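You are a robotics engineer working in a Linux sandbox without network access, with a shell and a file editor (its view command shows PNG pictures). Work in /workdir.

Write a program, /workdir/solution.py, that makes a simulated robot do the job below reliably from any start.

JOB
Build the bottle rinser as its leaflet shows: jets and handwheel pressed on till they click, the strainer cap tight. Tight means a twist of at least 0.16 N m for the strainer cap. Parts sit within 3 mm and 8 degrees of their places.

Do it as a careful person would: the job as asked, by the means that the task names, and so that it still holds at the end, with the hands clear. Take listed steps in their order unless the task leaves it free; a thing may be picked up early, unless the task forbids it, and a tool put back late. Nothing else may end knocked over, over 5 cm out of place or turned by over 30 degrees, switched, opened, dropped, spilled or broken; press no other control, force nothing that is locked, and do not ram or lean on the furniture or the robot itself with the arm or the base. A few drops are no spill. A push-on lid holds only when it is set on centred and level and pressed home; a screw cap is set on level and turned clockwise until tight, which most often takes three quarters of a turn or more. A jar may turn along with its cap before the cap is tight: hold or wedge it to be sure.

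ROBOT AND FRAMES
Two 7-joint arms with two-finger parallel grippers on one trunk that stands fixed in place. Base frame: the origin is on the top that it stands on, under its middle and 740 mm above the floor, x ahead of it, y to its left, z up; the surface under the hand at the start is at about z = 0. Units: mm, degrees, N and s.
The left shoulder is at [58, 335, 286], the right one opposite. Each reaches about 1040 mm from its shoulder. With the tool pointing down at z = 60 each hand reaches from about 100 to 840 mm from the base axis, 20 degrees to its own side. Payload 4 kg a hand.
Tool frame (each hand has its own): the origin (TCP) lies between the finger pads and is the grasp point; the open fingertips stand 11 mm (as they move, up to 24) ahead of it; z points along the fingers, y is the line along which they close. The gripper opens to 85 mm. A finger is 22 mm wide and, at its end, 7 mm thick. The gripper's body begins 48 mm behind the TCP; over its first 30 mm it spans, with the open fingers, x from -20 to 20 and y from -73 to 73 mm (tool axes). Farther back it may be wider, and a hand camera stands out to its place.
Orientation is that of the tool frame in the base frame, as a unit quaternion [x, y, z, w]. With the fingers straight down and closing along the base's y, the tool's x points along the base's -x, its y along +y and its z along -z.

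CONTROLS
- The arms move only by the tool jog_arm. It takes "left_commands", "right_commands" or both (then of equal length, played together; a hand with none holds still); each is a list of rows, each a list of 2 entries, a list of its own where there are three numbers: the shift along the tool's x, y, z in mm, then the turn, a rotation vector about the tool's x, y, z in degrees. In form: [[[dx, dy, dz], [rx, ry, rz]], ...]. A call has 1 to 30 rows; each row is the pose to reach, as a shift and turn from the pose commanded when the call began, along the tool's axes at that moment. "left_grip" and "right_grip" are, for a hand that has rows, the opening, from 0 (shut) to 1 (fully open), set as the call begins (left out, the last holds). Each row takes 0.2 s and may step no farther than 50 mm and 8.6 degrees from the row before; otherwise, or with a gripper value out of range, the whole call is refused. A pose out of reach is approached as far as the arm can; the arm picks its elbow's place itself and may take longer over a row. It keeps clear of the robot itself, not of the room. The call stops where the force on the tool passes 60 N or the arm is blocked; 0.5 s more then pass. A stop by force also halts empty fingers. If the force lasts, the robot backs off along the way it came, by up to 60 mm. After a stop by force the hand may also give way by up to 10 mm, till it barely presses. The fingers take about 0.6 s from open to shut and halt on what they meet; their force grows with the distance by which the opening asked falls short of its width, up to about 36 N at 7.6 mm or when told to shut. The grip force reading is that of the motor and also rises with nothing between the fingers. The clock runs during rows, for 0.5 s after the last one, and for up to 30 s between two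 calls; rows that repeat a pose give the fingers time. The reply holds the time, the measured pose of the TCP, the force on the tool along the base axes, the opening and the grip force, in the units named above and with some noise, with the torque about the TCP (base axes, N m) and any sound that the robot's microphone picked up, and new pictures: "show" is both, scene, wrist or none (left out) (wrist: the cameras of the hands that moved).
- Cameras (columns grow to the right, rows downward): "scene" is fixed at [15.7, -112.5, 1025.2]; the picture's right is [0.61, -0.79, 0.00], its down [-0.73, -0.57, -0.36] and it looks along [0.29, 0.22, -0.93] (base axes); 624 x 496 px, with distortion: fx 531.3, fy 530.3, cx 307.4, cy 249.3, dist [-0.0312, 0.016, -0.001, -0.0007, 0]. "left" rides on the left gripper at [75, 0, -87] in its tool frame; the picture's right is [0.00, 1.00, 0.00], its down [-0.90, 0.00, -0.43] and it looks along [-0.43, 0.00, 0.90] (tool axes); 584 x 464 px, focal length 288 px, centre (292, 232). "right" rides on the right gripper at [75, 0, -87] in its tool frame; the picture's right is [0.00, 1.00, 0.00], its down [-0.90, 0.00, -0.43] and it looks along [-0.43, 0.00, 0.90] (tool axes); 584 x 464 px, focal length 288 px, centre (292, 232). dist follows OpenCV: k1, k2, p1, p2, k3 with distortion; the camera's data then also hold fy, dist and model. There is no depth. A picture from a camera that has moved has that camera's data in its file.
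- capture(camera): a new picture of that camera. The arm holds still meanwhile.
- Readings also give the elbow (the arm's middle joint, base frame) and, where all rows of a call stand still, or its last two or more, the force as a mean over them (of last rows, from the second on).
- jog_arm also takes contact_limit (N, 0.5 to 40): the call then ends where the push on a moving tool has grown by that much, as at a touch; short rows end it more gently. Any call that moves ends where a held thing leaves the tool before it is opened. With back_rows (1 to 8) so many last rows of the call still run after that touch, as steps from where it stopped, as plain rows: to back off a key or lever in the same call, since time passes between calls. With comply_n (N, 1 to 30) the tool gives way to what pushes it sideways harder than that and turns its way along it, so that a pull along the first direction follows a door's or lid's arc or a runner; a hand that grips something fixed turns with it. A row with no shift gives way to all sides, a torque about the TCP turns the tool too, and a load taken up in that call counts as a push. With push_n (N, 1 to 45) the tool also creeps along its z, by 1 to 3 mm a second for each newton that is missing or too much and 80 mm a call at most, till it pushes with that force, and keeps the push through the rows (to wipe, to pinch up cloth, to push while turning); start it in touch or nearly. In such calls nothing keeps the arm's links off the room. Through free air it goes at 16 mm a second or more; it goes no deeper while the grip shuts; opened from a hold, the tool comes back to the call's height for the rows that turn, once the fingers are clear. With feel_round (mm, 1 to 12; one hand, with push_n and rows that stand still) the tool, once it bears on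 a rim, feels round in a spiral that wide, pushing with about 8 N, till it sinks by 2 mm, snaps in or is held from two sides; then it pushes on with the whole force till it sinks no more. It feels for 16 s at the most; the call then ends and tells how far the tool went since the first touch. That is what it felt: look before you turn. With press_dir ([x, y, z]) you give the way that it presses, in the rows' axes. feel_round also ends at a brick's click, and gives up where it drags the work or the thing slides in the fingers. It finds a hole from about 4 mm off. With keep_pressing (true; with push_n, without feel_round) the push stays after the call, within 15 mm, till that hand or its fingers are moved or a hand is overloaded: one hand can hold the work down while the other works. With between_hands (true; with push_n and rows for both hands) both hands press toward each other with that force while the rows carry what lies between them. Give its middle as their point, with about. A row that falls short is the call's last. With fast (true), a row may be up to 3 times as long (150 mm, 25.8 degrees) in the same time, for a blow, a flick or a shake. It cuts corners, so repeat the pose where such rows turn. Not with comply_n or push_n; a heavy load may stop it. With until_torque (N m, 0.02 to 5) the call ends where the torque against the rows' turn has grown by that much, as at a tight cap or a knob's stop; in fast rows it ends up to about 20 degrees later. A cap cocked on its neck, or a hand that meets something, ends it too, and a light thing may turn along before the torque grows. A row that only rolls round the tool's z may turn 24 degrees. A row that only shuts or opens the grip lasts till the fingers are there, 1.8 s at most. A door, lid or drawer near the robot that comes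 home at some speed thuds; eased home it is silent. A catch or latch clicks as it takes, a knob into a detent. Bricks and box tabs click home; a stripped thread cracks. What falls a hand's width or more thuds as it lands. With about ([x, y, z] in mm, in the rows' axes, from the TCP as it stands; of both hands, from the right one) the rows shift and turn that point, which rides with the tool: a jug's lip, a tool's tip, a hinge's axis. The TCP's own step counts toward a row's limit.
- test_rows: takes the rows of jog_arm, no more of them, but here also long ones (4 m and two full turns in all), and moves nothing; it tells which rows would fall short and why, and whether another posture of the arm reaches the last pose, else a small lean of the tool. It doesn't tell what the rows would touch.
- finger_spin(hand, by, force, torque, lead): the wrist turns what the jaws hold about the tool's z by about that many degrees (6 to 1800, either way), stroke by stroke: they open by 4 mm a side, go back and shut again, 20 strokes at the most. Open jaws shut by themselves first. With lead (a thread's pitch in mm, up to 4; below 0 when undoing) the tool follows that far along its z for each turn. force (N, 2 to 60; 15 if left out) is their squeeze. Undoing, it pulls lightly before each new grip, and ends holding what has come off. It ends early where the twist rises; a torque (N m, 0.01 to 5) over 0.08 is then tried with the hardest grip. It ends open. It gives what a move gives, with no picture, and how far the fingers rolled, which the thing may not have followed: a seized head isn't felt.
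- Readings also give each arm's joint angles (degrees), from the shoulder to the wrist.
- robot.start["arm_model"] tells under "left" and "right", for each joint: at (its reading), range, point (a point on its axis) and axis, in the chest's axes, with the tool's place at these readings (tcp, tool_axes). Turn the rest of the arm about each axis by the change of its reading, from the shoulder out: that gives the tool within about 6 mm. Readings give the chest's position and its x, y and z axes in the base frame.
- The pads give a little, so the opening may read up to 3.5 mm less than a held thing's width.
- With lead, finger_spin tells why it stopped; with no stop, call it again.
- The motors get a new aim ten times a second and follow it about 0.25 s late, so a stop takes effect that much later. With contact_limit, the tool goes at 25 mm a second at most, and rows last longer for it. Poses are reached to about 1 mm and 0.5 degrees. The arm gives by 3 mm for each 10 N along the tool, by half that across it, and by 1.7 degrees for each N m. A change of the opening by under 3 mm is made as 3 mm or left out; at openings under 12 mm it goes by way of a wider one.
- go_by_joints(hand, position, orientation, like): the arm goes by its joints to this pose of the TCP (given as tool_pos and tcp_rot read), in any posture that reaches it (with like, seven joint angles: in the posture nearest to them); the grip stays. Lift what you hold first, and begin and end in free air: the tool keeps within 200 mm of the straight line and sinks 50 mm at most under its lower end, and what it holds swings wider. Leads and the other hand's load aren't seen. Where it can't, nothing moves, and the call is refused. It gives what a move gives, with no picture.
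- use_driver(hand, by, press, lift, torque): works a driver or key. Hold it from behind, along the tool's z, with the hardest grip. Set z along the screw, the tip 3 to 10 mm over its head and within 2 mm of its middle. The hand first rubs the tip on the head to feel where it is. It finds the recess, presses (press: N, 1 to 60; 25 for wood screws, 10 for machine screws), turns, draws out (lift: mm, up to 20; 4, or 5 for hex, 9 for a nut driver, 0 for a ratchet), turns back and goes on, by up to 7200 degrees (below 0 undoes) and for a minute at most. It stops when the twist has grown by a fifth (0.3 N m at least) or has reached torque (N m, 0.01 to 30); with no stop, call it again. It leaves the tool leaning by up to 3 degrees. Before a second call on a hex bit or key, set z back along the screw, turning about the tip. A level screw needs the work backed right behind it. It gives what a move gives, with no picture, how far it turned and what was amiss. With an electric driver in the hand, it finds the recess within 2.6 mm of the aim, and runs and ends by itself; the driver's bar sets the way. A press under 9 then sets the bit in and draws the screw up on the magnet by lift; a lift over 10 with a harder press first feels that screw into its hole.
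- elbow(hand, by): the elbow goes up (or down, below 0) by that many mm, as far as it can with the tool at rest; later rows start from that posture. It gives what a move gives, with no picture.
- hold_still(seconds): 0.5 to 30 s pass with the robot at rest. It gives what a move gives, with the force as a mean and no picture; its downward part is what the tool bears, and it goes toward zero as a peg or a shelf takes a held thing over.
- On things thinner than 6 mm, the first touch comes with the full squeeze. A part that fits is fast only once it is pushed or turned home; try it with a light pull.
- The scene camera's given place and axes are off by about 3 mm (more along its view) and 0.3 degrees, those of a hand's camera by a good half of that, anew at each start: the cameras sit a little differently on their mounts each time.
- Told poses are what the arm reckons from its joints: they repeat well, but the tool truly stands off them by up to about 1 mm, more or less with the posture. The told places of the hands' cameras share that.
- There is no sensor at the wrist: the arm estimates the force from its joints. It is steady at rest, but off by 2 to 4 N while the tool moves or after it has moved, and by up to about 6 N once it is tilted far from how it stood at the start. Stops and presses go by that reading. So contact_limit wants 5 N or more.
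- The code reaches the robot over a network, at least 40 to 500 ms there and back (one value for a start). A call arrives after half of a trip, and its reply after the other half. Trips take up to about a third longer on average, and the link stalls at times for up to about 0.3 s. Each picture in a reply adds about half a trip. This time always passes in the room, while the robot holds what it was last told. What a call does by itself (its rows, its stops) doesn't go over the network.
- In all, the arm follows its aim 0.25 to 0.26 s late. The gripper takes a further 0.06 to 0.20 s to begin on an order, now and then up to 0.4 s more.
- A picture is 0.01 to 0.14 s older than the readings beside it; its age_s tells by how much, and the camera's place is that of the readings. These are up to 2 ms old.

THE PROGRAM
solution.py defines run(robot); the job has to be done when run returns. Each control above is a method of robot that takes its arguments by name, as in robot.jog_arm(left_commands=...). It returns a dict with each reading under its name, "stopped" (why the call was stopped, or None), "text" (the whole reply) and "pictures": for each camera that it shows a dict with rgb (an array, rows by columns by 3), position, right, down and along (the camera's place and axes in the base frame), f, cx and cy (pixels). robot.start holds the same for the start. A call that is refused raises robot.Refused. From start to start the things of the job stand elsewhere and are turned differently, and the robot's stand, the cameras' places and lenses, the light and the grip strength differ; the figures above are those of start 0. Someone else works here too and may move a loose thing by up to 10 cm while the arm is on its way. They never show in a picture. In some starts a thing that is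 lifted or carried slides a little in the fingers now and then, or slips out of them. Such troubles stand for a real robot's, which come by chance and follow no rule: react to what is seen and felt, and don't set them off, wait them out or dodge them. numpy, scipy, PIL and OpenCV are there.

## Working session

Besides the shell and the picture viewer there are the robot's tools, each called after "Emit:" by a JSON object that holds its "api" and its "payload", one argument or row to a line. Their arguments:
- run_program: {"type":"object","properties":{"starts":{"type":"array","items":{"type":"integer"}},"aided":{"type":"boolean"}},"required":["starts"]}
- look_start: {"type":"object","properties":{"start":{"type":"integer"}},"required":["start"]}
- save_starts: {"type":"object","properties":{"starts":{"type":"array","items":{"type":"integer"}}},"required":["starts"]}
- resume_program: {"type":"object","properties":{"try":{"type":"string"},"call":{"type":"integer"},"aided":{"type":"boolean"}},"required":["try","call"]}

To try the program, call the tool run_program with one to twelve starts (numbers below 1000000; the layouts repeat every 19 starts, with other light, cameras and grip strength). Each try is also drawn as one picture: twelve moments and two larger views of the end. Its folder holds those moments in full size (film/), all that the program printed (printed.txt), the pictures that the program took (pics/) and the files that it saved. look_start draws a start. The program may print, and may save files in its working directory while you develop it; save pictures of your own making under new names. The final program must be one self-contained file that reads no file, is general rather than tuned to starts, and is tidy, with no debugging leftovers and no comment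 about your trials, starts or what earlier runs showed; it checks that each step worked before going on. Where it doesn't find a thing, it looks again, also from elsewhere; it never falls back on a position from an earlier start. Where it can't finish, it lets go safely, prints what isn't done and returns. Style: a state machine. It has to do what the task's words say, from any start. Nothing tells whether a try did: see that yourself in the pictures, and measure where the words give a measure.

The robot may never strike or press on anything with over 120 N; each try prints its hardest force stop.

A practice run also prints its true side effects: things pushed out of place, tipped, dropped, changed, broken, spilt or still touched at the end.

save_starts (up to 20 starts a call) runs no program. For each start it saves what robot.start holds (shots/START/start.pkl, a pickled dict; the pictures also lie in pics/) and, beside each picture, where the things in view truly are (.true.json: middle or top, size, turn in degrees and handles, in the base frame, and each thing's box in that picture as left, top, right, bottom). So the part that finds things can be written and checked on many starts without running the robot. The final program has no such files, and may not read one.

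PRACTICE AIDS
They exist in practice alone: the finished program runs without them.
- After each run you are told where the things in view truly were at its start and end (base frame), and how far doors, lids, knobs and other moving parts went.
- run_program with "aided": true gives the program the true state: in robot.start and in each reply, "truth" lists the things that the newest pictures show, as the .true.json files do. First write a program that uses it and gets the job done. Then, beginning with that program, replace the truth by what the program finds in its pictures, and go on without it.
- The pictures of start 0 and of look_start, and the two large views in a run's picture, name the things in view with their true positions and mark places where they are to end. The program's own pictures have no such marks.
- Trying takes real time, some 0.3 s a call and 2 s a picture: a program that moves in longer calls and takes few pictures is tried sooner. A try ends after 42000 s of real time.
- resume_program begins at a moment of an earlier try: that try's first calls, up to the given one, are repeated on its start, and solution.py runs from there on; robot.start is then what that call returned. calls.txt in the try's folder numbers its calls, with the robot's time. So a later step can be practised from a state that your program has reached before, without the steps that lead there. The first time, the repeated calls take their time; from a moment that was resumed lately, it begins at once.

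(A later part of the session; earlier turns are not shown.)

Emit:
{"api": "run_program", "payload": {
  "starts": [1,7,3,4,5,6,18],
  "aided": true
}}

```text
start 1: the simulator could not run this start; take another

start 7: the program ran to its end; ended at 2473 s after 1099 calls; force stops 0; side effects: none; picture: runs/013_start7/film.png
truly, at the start (base frame, mm): cup seal middle [235.0, 237.0, 17.0], turned -1.0 degrees; neck cone middle [247.0, 368.0, 26.0], turned 29.0 degrees; cup seal middle [112.0, 185.0, 5.0], turned -120.0 degrees; neck cone middle [295.0, 223.0, 26.0], turned -90.0 degrees; cup seal middle [162.0, 335.0, 14.0], turned -112.0 degrees; neck cone middle [408.0, 349.0, 26.0], turned 20.0 degrees; cup seal middle [290.0, -132.0, 17.0], turned 140.0 degrees; neck cone middle [380.0, 223.0, 26.0], turned -90.0 degrees; mesh strainer middle [148.0, -127.0, 8.0], turned -84.0 degrees; spray jet middle [452.0, -36.0, 10.0], turned -2.0 degrees; spray jet middle [459.0, 94.0, 10.0], turned -24.0 degrees; spray jet middle [277.0, -254.0, 22.0], turned -36.0 degrees; spray jet middle [330.0, -269.0, 22.0], turned -94.0 degrees; strainer cap middle [302.0, -190.0, 26.0], turned -90.0 degrees; valve handwheel middle [184.0, -174.0, 23.0], turned -80.0 degrees; rinser leaflet middle [566.0, -27.0, 133.0], turned -90.0 degrees
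truly, at the end (base frame, mm): cup seal middle [378.0, -23.0, 56.0], turned -38.0 degrees; neck cone middle [335.0, -136.0, 75.0], turned 116.0 degrees; cup seal middle [336.0, -135.0, 57.0], turned 23.0 degrees; neck cone middle [383.0, -109.0, 71.0], turned 35.0 degrees; cup seal middle [414.0, -100.0, 57.0], turned 108.0 degrees; neck cone middle [379.0, -22.0, 75.0], turned -31.0 degrees; cup seal middle [300.0, -58.0, 57.0], turned -125.0 degrees; neck cone middle [468.0, 85.0, 14.0], turned 63.0 degrees; spray jet middle [336.0, -136.0, 97.0], turned -72.0 degrees; spray jet middle [380.0, -22.0, 96.0], turned -175.0 degrees; spray jet middle [470.0, -362.0, 10.0], turned 23.0 degrees; spray jet middle [439.0, 70.0, 15.0], turned -120.0 degrees; strainer cap middle [443.0, 10.0, 78.0], turned 18.0 degrees; valve handwheel middle [479.0, -69.0, 73.0], turned 125.0 degrees; blue work t-shirt middle [305.0, 618.0, 44.0], its own corners (two of the hem, then the upper outer ends) [[399.0, 627.0, 5.0], [294.0, 598.0, 2.0], [385.0, 747.0, 12.0], [374.0, 558.0, 1.0]], the middle of its top edge [194.0, 650.0, 5.0], 12% lying open; rinser base middle [377.0, -58.0, 50.0], turned 25.0 degrees
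carry: no free way to the pose
carry: no free way to the pose
carry: no free way to the pose
set_down: no free way to the pose
set_down: no free way to the pose
set_down: no free way to the pose
pick: no grasp for the jet
pick: no grasp for the jet
pick: no grasp for the jet
pick: no grasp for the jet
pick: no grasp for the jet
pick: no grasp for the jet
pick: no grasp for the jet
pick: the jet didn't come along
pick: the jet didn't come along
pick: the jet didn't come along
pick: the jet didn't come along
pick: the jet didn't come along
pick: the jet didn't come along
pick: the jet didn't come along
pick: the jet didn't come along
pick: the jet didn't come along
pick: the jet didn't come along
pick: the jet didn't come along
pick: the jet didn't come along
pick: the jet didn't come along
pick: the jet didn't come along
not fitted: jet, jet
calls 1099 t 2473.4 real 5674 cpu 450 {'survey': 3, 'choose': 49, 'inspect': 45, 'pick': 43, 'carry': 22, 'recover': 27, 'set_down': 11, 'insert': 19, 'engage': 8, 'leave': 14, 'examine': 20, 'secure': 6, 'search': 1, 'finish': 1}

start 3: the program ran to its end; ended at 1857 s after 840 calls; force stops 0; side effects: none; picture: runs/013_start3/film.png
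truly, at the start (base frame, mm): cup seal middle [372.0, 355.0, 14.0], turned 80.0 degrees; neck cone middle [201.0, 313.0, 20.0], turned -98.0 degrees; cup seal middle [211.0, 227.0, 13.0], turned 18.0 degrees; neck cone middle [345.0, 173.0, 26.0], turned -90.0 degrees; cup seal middle [298.0, 287.0, 17.0], turned 165.0 degrees; neck cone middle [489.0, 266.0, 21.0], turned -35.0 degrees; cup seal middle [390.0, -183.0, 17.0], turned 79.0 degrees; neck cone middle [430.0, 173.0, 26.0], turned -90.0 degrees; mesh strainer middle [174.0, 113.0, 17.0], turned -77.0 degrees; spray jet middle [484.0, -86.0, 17.0], turned 148.0 degrees; spray jet middle [445.0, -182.0, 57.0], turned -90.0 degrees; spray jet middle [323.0, -291.0, 22.0], turned 175.0 degrees; spray jet middle [380.0, -391.0, 10.0], turned -110.0 degrees; strainer cap middle [382.0, -282.0, 26.0], turned 26.0 degrees; valve handwheel middle [315.0, -345.0, 23.0], turned 140.0 degrees; rinser leaflet middle [622.0, -2.0, 133.0], turned -90.0 degrees
truly, at the end (base frame, mm): cup seal middle [285.0, -16.0, 43.0], turned -178.0 degrees; neck cone middle [284.0, 71.0, 61.0], turned -39.0 degrees; neck cone middle [370.0, -15.0, 61.0], turned -133.0 degrees; cup seal middle [371.0, -16.0, 43.0], turned 5.0 degrees; neck cone middle [371.0, 70.0, 61.0], turned -140.0 degrees; cup seal middle [371.0, 71.0, 43.0], turned 175.0 degrees; neck cone middle [285.0, -16.0, 61.0], turned -90.0 degrees; spray jet middle [487.0, -87.0, 17.0], turned 138.0 degrees; spray jet middle [371.0, 71.0, 81.0], turned 6.0 degrees; spray jet middle [288.0, 72.0, 85.0], turned -83.0 degrees; spray jet middle [380.0, -391.0, 10.0], turned -110.0 degrees; strainer cap middle [373.0, -87.0, 64.0], turned 140.0 degrees; valve handwheel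 middle [286.0, -87.0, 59.0], turned -117.0 degrees; blue work t-shirt middle [355.0, 568.0, 44.0], its own corners (two of the hem, then the upper outer ends) [[449.0, 577.0, 5.0], [344.0, 548.0, 2.0], [435.0, 697.0, 12.0], [424.0, 508.0, 1.0]], the middle of its top edge [244.0, 600.0, 5.0], 12% lying open
pick: the jet didn't come along
pick: the jet didn't come along
pick: the jet didn't come along
pick: the jet didn't come along
pick: the jet didn't come along
pick: the jet didn't come along
pick: the jet didn't come along
pick: the jet didn't come along
pick: the jet didn't come along
pick: the jet didn't come along
pick: the jet didn't come along
pick: the jet didn't come along
pick: the jet didn't come along
pick: the jet isn't where it was
pick: the jet didn't come along
not fitted: jet, jet, jet
calls 840 t 1857.0 real 4754 cpu 374 {'survey': 1, 'choose': 37, 'inspect': 32, 'pick': 29, 'carry': 14, 'insert': 14, 'engage': 6, 'leave': 14, 'examine': 23, 'secure': 9, 'search': 4, 'recover': 15, 'finish': 1}

start 4: the program ran to its end; ended at 2172 s after 961 calls; force stops 0; side effects: none; picture: runs/013_start4/film.png
truly, at the start (base frame, mm): cup seal middle [212.0, 293.0, 14.0], turned -103.0 degrees; neck cone middle [321.0, 254.0, 26.0], turned 167.0 degrees; cup seal middle [272.0, 339.0, 17.0], turned 131.0 degrees; neck cone middle [345.0, 173.0, 26.0], turned -90.0 degrees; cup seal middle [241.0, 193.0, 17.0], turned 140.0 degrees; neck cone middle [459.0, 288.0, 26.0], turned -128.0 degrees; cup seal middle [357.0, -162.0, 17.0], turned -90.0 degrees; neck cone middle [453.0, 188.0, 26.0], turned -5.0 degrees; mesh strainer middle [245.0, -180.0, 29.0], turned -57.0 degrees; spray jet middle [487.0, 78.0, 17.0], turned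 50.0 degrees; spray jet middle [403.0, -174.0, 22.0], turned -159.0 degrees; spray jet middle [372.0, -398.0, 10.0], turned 124.0 degrees; spray jet middle [430.0, -358.0, 16.0], turned -97.0 degrees; strainer cap middle [362.0, -248.0, 26.0], turned 16.0 degrees; valve handwheel middle [179.0, -125.0, 11.0], turned 68.0 degrees; rinser leaflet middle [633.0, -24.0, 133.0], turned -90.0 degrees
truly, at the end (base frame, mm): neck cone middle [401.0, 25.0, 52.0], turned -135.0 degrees; cup seal middle [283.0, -16.0, 43.0], turned 82.0 degrees; neck cone middle [283.0, -16.0, 61.0], turned -68.0 degrees; cup seal middle [369.0, -14.0, 43.0], turned 131.0 degrees; neck cone middle [282.0, 70.0, 61.0], turned -148.0 degrees; cup seal middle [368.0, 72.0, 43.0], turned 20.0 degrees; neck cone middle [360.0, 243.0, 34.0], turned 44.0 degrees; spray jet middle [283.0, -16.0, 80.0], turned 67.0 degrees; spray jet middle [369.0, -14.0, 80.0], turned 107.0 degrees; spray jet middle [282.0, 70.0, 80.0], turned 160.0 degrees; spray jet middle [368.0, 72.0, 80.0], turned -64.0 degrees; strainer cap middle [372.0, -86.0, 64.0], turned 70.0 degrees; valve handwheel middle [285.0, -88.0, 59.0], turned 29.0 degrees; blue work t-shirt middle [355.0, 568.0, 44.0], its own corners (two of the hem, then the upper outer ends) [[449.0, 577.0, 5.0], [344.0, 548.0, 2.0], [435.0, 697.0, 12.0], [424.0, 508.0, 1.0]], the middle of its top edge [244.0, 600.0, 5.0], 12% lying open
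pick: the jet isn't in the fingers
pick: the fingers met something
carry: stopped (right hand): the held thing left the tool; the commanded pose is now the measured one
recover: the jet isn't in the fingers
pick: the jet didn't come along
pick: the fingers met something
pick: the jet isn't where it was
the rinser is built
calls 961 t 2171.8 real 5490 cpu 395 {'survey': 1, 'choose': 35, 'inspect': 29, 'pick': 25, 'carry': 21, 'insert': 30, 'engage': 18, 'leave': 16, 'examine': 25, 'secure': 9, 'set_down': 3, 'recover': 7, 'search': 5, 'finish': 1}

start 5: the program did not end by itself; ended at 659 s after 314 calls; force stops 0; side effects: rinser cup3 is still touched; picture: runs/013_start5/film.png
truly, at the start (base frame, mm): cup seal middle [329.0, 305.0, 17.0], turned 24.0 degrees; neck cone middle [289.0, 416.0, 20.0], turned -165.0 degrees; cup seal middle [153.0, 418.0, 5.0], turned -153.0 degrees; neck cone middle [295.0, 223.0, 26.0], turned -90.0 degrees; cup seal middle [132.0, 195.0, 5.0], turned -85.0 degrees; neck cone middle [422.0, 328.0, 26.0], turned -115.0 degrees; cup seal middle [326.0, -137.0, 17.0], turned -178.0 degrees; neck cone middle [372.0, 234.0, 26.0], turned -169.0 degrees; mesh strainer middle [133.0, -73.0, 17.0], turned 83.0 degrees; spray jet middle [408.0, 172.0, 19.0], turned -92.0 degrees; spray jet middle [395.0, -132.0, 57.0], turned -90.0 degrees; spray jet middle [375.0, -264.0, 22.0], turned -132.0 degrees; spray jet middle [346.0, -309.0, 16.0], turned -143.0 degrees; strainer cap middle [278.0, -186.0, 26.0], turned -177.0 degrees; valve handwheel middle [266.0, -282.0, 23.0], turned 88.0 degrees; rinser leaflet middle [578.0, 75.0, 133.0], turned -91.0 degrees
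truly, at the end (base frame, mm): cup seal middle [320.0, 33.0, 43.0], turned -86.0 degrees; neck cone middle [289.0, 417.0, 20.0], turned -166.0 degrees; cup seal middle [235.0, 120.0, 43.0], turned 26.0 degrees; neck cone middle [295.0, 223.0, 26.0], turned -90.0 degrees; cup seal middle [234.0, 34.0, 43.0], turned -165.0 degrees; neck cone middle [320.0, 33.0, 102.0], turned -103.0 degrees; cup seal middle [321.0, 120.0, 43.0], turned -149.0 degrees; neck cone middle [372.0, 234.0, 26.0], turned -169.0 degrees; spray jet middle [408.0, 172.0, 19.0], turned -91.0 degrees; spray jet middle [395.0, -132.0, 57.0], turned -90.0 degrees; spray jet middle [375.0, -264.0, 22.0], turned -131.0 degrees; spray jet middle [346.0, -309.0, 16.0], turned -143.0 degrees; strainer cap middle [322.0, -38.0, 64.0], turned 154.0 degrees; valve handwheel middle [235.0, -38.0, 59.0], turned -152.0 degrees; rinser base middle [288.0, 50.0, 36.0], turned -90.0 degrees; yellow parts board middle [297.0, 50.0, 14.0], turned -90.0 degrees

start 6: the program ran to its end; ended at 1886 s after 750 calls; force stops 0; side effects: none; picture: runs/013_start6/film.png
truly, at the start (base frame, mm): cup seal middle [263.0, 338.0, 17.0], turned -13.0 degrees; neck cone middle [198.0, 190.0, 20.0], turned -69.0 degrees; cup seal middle [358.0, 334.0, 17.0], turned 18.0 degrees; neck cone middle [331.0, 153.0, 26.0], turned -90.0 degrees; cup seal middle [62.0, 142.0, 5.0], turned -68.0 degrees; neck cone middle [461.0, 283.0, 26.0], turned 168.0 degrees; cup seal middle [357.0, -162.0, 17.0], turned -90.0 degrees; neck cone middle [444.0, 161.0, 26.0], turned 86.0 degrees; mesh strainer middle [300.0, -194.0, 29.0], turned 31.0 degrees; spray jet middle [500.0, 83.0, 10.0], turned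 21.0 degrees; spray jet middle [406.0, -177.0, 22.0], turned 149.0 degrees; spray jet middle [350.0, -386.0, 10.0], turned -94.0 degrees; spray jet middle [395.0, -308.0, 22.0], turned 111.0 degrees; strainer cap middle [399.0, -237.0, 26.0], turned -7.0 degrees; valve handwheel middle [248.0, -216.0, 23.0], turned -72.0 degrees; rinser leaflet middle [622.0, -13.0, 133.0], turned -87.0 degrees
truly, at the end (base frame, mm): cup seal middle [331.0, 121.0, 43.0], turned -20.0 degrees; neck cone middle [273.0, 185.0, 61.0], turned 16.0 degrees; neck cone middle [336.0, 242.0, 61.0], turned 36.0 degrees; neck cone middle [394.0, 179.0, 61.0], turned 96.0 degrees; neck cone middle [330.0, 121.0, 61.0], turned 138.0 degrees; spray jet middle [396.0, 180.0, 83.0], turned -54.0 degrees; spray jet middle [273.0, 185.0, 81.0], turned -84.0 degrees; spray jet middle [358.0, -428.0, 10.0], turned -128.0 degrees; spray jet middle [336.0, 243.0, 80.0], turned -2.0 degrees; strainer cap middle [444.0, 127.0, 64.0], turned 96.0 degrees; valve handwheel middle [380.0, 69.0, 59.0], turned 70.0 degrees; blue work t-shirt middle [355.0, 568.0, 44.0], its own corners (two of the hem, then the upper outer ends) [[449.0, 577.0, 5.0], [344.0, 548.0, 2.0], [435.0, 697.0, 12.0], [424.0, 508.0, 1.0]], the middle of its top edge [244.0, 600.0, 5.0], 12% lying open; rinser base middle [360.0, 169.0, 36.0], turned -48.0 degrees
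set_down: stopped (left hand): the held thing left the tool; the commanded pose is now the measured one
recover: the jet isn't in the fingers
not fitted: jet, jet
calls 750 t 1885.3 real 4505 cpu 367 {'survey': 7, 'choose': 19, 'inspect': 18, 'pick': 17, 'carry': 14, 'insert': 15, 'engage': 6, 'leave': 13, 'examine': 21, 'secure': 8, 'set_down': 4, 'recover': 2, 'finish': 1}

start 18: the program ran to its end; ended at 1486 s after 679 calls; force stops 1, the hardest at 60 N; side effects: none; picture: runs/013_start18/film.png
truly, at the start (base frame, mm): cup seal middle [258.0, 355.0, 14.0], turned -64.0 degrees; neck cone middle [245.0, 202.0, 26.0], turned 144.0 degrees; cup seal middle [102.0, 247.0, 5.0], turned -20.0 degrees; neck cone middle [330.0, 158.0, 26.0], turned -78.0 degrees; cup seal middle [390.0, 328.0, 17.0], turned -150.0 degrees; neck cone middle [475.0, 321.0, 26.0], turned -68.0 degrees; cup seal middle [381.0, -163.0, 17.0], turned -157.0 degrees; neck cone middle [446.0, 195.0, 26.0], turned -86.0 degrees; mesh strainer middle [240.0, -203.0, 29.0], turned -55.0 degrees; spray jet middle [503.0, 94.0, 10.0], turned -5.0 degrees; spray jet middle [501.0, -159.0, 10.0], turned -7.0 degrees; spray jet middle [324.0, -306.0, 22.0], turned -102.0 degrees; spray jet middle [385.0, -267.0, 22.0], turned 144.0 degrees; strainer cap middle [432.0, -377.0, 18.0], turned 8.0 degrees; valve handwheel middle [187.0, -168.0, 11.0], turned -155.0 degrees; rinser base middle [338.0, 0.0, 36.0], turned -90.0 degrees
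truly, at the end (base frame, mm): cup seal middle [284.0, -16.0, 43.0], turned 164.0 degrees; neck cone middle [370.0, 70.0, 61.0], turned 27.0 degrees; neck cone middle [284.0, -16.0, 61.0], turned 22.0 degrees; neck cone middle [370.0, -16.0, 61.0], turned -101.0 degrees; cup seal middle [370.0, 70.0, 43.0], turned -100.0 degrees; neck cone middle [284.0, 70.0, 61.0], turned 173.0 degrees; spray jet middle [284.0, -16.0, 80.0], turned 16.0 degrees; spray jet middle [370.0, -15.0, 81.0], turned 159.0 degrees; spray jet middle [284.0, 70.0, 80.0], turned 12.0 degrees; spray jet middle [370.0, 70.0, 81.0], turned 40.0 degrees; strainer cap middle [372.0, -88.0, 64.0], turned 45.0 degrees; valve handwheel middle [285.0, -88.0, 59.0], turned 165.0 degrees; blue work t-shirt middle [355.0, 568.0, 44.0], its own corners (two of the hem, then the upper outer ends) [[449.0, 577.0, 5.0], [344.0, 548.0, 2.0], [435.0, 697.0, 12.0], [424.0, 508.0, 1.0]], the middle of its top edge [244.0, 600.0, 5.0], 12% lying open
the rinser is built
calls 679 t 1486.0 real 4219 cpu 268 {'survey': 2, 'choose': 20, 'inspect': 18, 'pick': 18, 'carry': 16, 'insert': 17, 'engage': 8, 'leave': 15, 'examine': 22, 'set_down': 3, 'secure': 7, 'finish': 1}
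```

```bash
cd /workdir
awk 'NR%6==1' tmp/mon.txt | cut -c1-60 | head -20; ls runs | grep 013; tail -3 runs/013_start5/log.txt | cut -c1-200; cat runs/013_start5/printed.txt | tail -5; ls runs/013_start5 runs/013_start1 2>&1 | head -20
```

```text
00:08:07 307 13892 /process_api --firecrack 0.04
00:14:08 276 13892 /process_api --firecrack 0.09
00:20:08 275 13892 /process_api --firecrack 0.00
00:26:08 270 13892 /process_api --firecrack 0.00
00:32:08 267 13892 /process_api --firecrack 0.00
00:38:08 271 13892 /process_api --firecrack 0.00
00:44:09 270 13892 /process_api --firecrack 0.00
013_start1
013_start18
013_start3
013_start4
013_start5
013_start6
013_start7
 313  658.6       go_ l  [318.3, 34.2, 121.6] F [3.3, 1.7, -1.1] w 50.4 
 313  658.6 INSERT left cone [ 43.  -15.2]
 314  658.6    held [-3.6 -0.4 33.9] pitch 9.1 d [-0.  -0.1 -0. ] 0.2 score 0.68 err [-0.5  0.6 -0.2] tilt 0/1 7.2s
runs/013_start1:
log.txt
pics
printed.txt
solution.py

runs/013_start5:
calls.txt
film
film.png
log.txt
pics
printed.txt
solution.py
```

```bash
cd /workdir && cat > jl <<'E'
#!/bin/bash
# jl RUN kind [n]: brief log from the first PICK of a kind
a=$(grep "PICK.*$2" runs/$1/log.txt | head -1 | awk '{print $1}')
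B=1 W=${W:-150} ./lg $1 ${4:-$a} 9999 | grep -v "update\|PICK\|EXAMINE\|LEAVE\|ENGAGE" | sed "s/'push_n': /p/; s/, 'feel_round': /f/; s/ setbacks / sb/; s/ [0-9.]*s$//; s/ score / /; s/ pitch / p/" | head -${3:-60}
E
chmod +x jl; ./jl 013_start3 jet 64
```

```text
430 part [ 444.6 -182.1 59.8] 0.84 err [-0.4 -0.1 2.8] tilt 0/0 sb0 | grasp ('0.6', True, 31.6, 'lean 0', '[-0. -0. 78.]')
440 held [ 0.5 -0.5 77.9] p0.2 d [ 0.1 -0.5 0. ] 0.3 0.72 err [-0.3 -0.6 2.4] tilt 0/0
442 INSERT right jet [43. 70.8]
443 held [ 0.4 0. 77.9] p0.2 d [-0.1 0.5 -0. ] 0.2 0.66 err [-0. -0.6 2.9] tilt 0/0
445 held [ 1.7 -0.1 77.9] p-0.7 d [ 1.3 -0.1 -0. ] 0.9 0.63 err [-0. -0.3 2.4] tilt 1/1
447 jog r {cl7} [368.6, 69.4, 132.0] F [0.7, -1.0, 2.8] w 13.6 ['row 5: touch
448 jog r {p15f4} [372.5, 71.5, 125.5] F [0.7, -0.7, 1.0] w 13.6 ['went: [3.7, 1.9, -6.4]', 'row 8: sank
449 held [ 2.6 0.7 76.5] p-0.7 d [ 1. 0.8 -1.3] 0.5 0.65 err [ 1.6 -1.4 3.8] tilt 2/2
451 jog r {p30} [371.2, 70.9, 120.3] F [-3.5, -5.6, 29.6] w 13.6 ['heard: snap']
458 seated [ 0.7 0.8 -0.4] tilt 0.3 0.71 err [-0.9 0.4 1.9] tilt 0/1
462 part [ 322.5 -291.1 22.8] 0.70 err [-0.5 -0.1 0.8] tilt 94/95 sb0 | grasp ('4.3', True, 31.6, 'lean 44', '[-32.3 0. 49.9]')
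472 held [-31.9 0. 50.8] p49.0 d [0.6 0. 0.2] 0.7 0.60 err [-1. 0.2 0.9] tilt 94/95
474 INSERT right jet [-43. 70.8]
475 held [-32. 0.1 50.7] p49.2 d [-0.1 0.1 -0.1] 0.2 0.64 err [-0.3 -1.3 0.6] tilt 0/1
477 held [-32. 0.2 50.7] p49.0 d [0. 0.1 0. ] 0.2 0.67 err [-0.2 -1.6 1.3] tilt 0/1
479 jog r {cl7} [289.9, 53.6, 108.6] F [2.6, -1.5, -0.6] w 12.8 ['row 7: touch
480 jog r {p15f4} [292.1, 56.3, 102.3] F [-2.9, 0.7, 4.5] w 13.2 ['went: [2.0, 2.7, -6.1]']
481 held [-45.1 0.2 38.2] p68.0 d [-13.1 -0. -12.5] 19.0 0.72 err [ 1.3 -5.3 -4.9] tilt 17/5
482 jog r {cl8} [292.2, 54.2, 102.4] F [2.1, -4.4, -0.2] w 12.8 ['row 4: touch
490 seated [0.3 0.5 4.1] tilt 2.2 0.56 err [-2.3 -1.4 0.8] tilt 2/3
490 SECURE right jet [-43. 70.8]
508 seated [-4. -4. 6.7] tilt 13.7 0.12 err [-2.5 0.8 3.9] tilt 14/5
508 SEARCH right jet [-43. 70.8]
521 part [291. 72.2 87.7] 0.59 err [4. 0.2 2.7] tilt 7/5 sb0 | grasp ('0.7', True, 31.6, 'lean 7', '[-0. 0. 78.]')
529 jog l {cl9} [283.7, 76.2, 126.2] F [2.0, 2.0, 0.6] w 13.6 ['row 4: touch
531 !! TROUBLE the jet didn't come along
537 part [286.4 74.1 84.2] 0.63 err [ 0.4 1.1 -0.8] tilt 3/4 sb1 | grasp ('0.8', True, 31.6, 'lean 10', '[-10.4 -0. 77.1]')
545 jog l {cl9} [284.4, 69.4, 121.5] F [2.6, 0.4, 1.2] w 13.6 ['row 3: touch
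547 !! TROUBLE the jet didn't come along
553 part [283.9 73. 88.2] 0.75 err [-2.1 0. 3.2] tilt 2/5 sb2 | grasp ('0.8', True, 31.6, 'lean 1', '[ 0. 0. 67.7]')
561 jog r {cl9} [284.8, 72.3, 116.2] F [0.9, -1.3, -1.2] w 13.6 ['row 3: touch
563 !! TROUBLE the jet didn't come along
569 part [288.7 74.2 93.7] 0.60 err [2.7 1.2 7.7] tilt 7/3 sb3 | grasp ('0.9', True, 31.6, 'lean 7', '[ 9. -0. 74.1]')
577 jog l {cl9} [286.9, 78.5, 128.1] F [-1.1, 0.8, 0.4] w 14.0 ['row 3: touch
579 !! TROUBLE the jet didn't come along
585 part [289.2 73.2 92.9] 0.58 err [3.2 0.2 6.9] tilt 8/3 sb4 | grasp ('0.8', True, 31.6, 'lean 8', '[-0. 0. 74.5]')
593 jog l {cl9} [284.5, 73.7, 127.4] F [1.8, 0.4, 0.1] w 13.6 ['row 3: touch
595 !! TROUBLE the jet didn't come along
606 part [285.8 74. 86.2] 0.75 err [-0.2 1. 0.2] tilt 3/3 sb0 | grasp ('0.7', True, 31.6, 'lean 2', '[ 0. -0. 78.]')
614 jog l {cl9} [284.2, 73.2, 125.5] F [2.7, 1.2, 2.0] w 13.6 ['row 3: touch
616 !! TROUBLE the jet didn't come along
622 part [286.9 74.8 88.3] 0.75 err [0.9 1.8 1.3] tilt 5/3 sb1 | grasp ('0.8', True, 31.6, 'lean 5', '[ 0. 0. 66.1]')
630 jog l {cl9} [284.4, 74.4, 116.2] F [2.1, -0.6, 4.0] w 13.2 ['row 3: touch
632 !! TROUBLE the jet didn't come along
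638 part [284.1 72.2 88.7] 0.72 err [-1.9 -0.8 -1.3] tilt 3/4 sb2 | grasp ('0.8', True, 31.6, 'lean 2', '[ 0. 0. 75.7]')
648 held [ 1. -0.1 76.2] p-2.3 d [ 1.1 -0.1 -0.1] 2.8 0.60 err [-2.1 0.2 -1.9] tilt 5/4
649 INSERT right jet [-43. 70.8]
650 held [ 1.4 0. 76.2] p-2.7 d [ 0.5 0.1 -0. ] 0.4 0.66 err [-2.6 1.6 -1.3] tilt 1/1
652 held [ 1.3 0. 76.2] p-2.6 d [-0.1 0. 0. ] 0.2 0.67 err [-2.5 1.5 -1.1] tilt 0/2
654 jog r {cl7} [287.9, 70.6, 125.2] F [0.5, -1.8, 2.9] w 13.6 ['row 6: touch
655 jog r {p15f4} [288.7, 77.1, 119.1] F [-6.2, -10.7, 10.2] w 13.2 ['went: [1.1, 6.7, -5.8]']
656 held [ 4.6 0.9 75. ] p-5.3 d [ 3.3 0.9 -1.2] 2.8 0.65 err [-1.9 1.1 -0.9] tilt 4/4
659 held [ 4. 2.1 74.8] p-5.2 d [-0.6 1.2 -0.2] 0.7 0.62 err [-2.8 1. -0.8] tilt 1/2
661 held [ 0.5 1.3 71.6] p-5.2 d [-3.6 -0.8 -3.1] 0.6 0.64 err [-5. 2.5 -3.9] tilt 1/4
668 seated [0.7 0.3 1.6] tilt 1.1 0.37 err [-2.5 -2. 1.1] tilt 1/4
668 SECURE right jet [-43. 70.8]
685 seated [0.9 0.1 2.2] tilt 0.9 0.20 err [-2.5 -1.5 1.8] tilt 1/5
685 SEARCH right jet [-43. 70.8]
698 part [289.6 74.7 87.3] 0.47 err [-1.4 1.7 3.3] tilt 7/5 sb0 | grasp ('0.8', True, 31.6, 'lean 7', '[-0. 0. 78.]')
706 jog l {cl9} [294.8, 74.7, 125.5] F [1.6, -0.5, 1.2] w 14.0 ['row 3: touch
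708 !! TROUBLE the jet didn't come along
713 part [288. 75.3 85.9] 0.67 err [-3. 2.3 1.9] tilt 9/5 sb1 | grasp ('0.9', True, 31.6, 'lean 8', '[-10.4 0. 77.1]')
721 jog l {cl9} [293.0, 70.9, 124.5] F [2.5, -0.4, -0.6] w 14.0 ['row 3: touch
723 !! TROUBLE the jet didn't come along
```

```bash
cd /workdir && ls && wc -l src/*.py && free -m && ps aux --sort=-rss | head -5
```

```text
__pycache__
dev.py
devwrap.py
jl
lg
lib0.py
mk
pics
runs
shots
solution.py
src
start0
tmp
tools.py
  154 src/a_geom.py
  228 src/b_shapes.py
  175 src/c_vision.py
  503 src/d_world.py
  279 src/e_plan.py
  611 src/f_task.py
 1950 total
               total        used        free      shared  buff/cache   available
Mem:            3984         273        3797          13          74        3711
Swap:              0           0           0
USER       PID %CPU %MEM    VSZ   RSS TTY      STAT START   TIME COMMAND
root         1  0.4  0.3  66184 13896 ?        S<Ll  2026   1:52 /process_api --firecracker-init --addr 0.0.0.0:2024 --max-ws-buffer-size 32768 --block-local-connections --log-vsock-port 5002 --control-vsock-port 5001 --listen-vsock-port 2024 --tcp-readiness-only --auth-required
agent    13266  0.0  0.1   7112  4208 ?        R    00:46   0:00 ps aux --sort=-rss
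agent      450  0.0  0.0   6120  3624 ?        Ss    2026   0:00 bash /dev/fd/3
```

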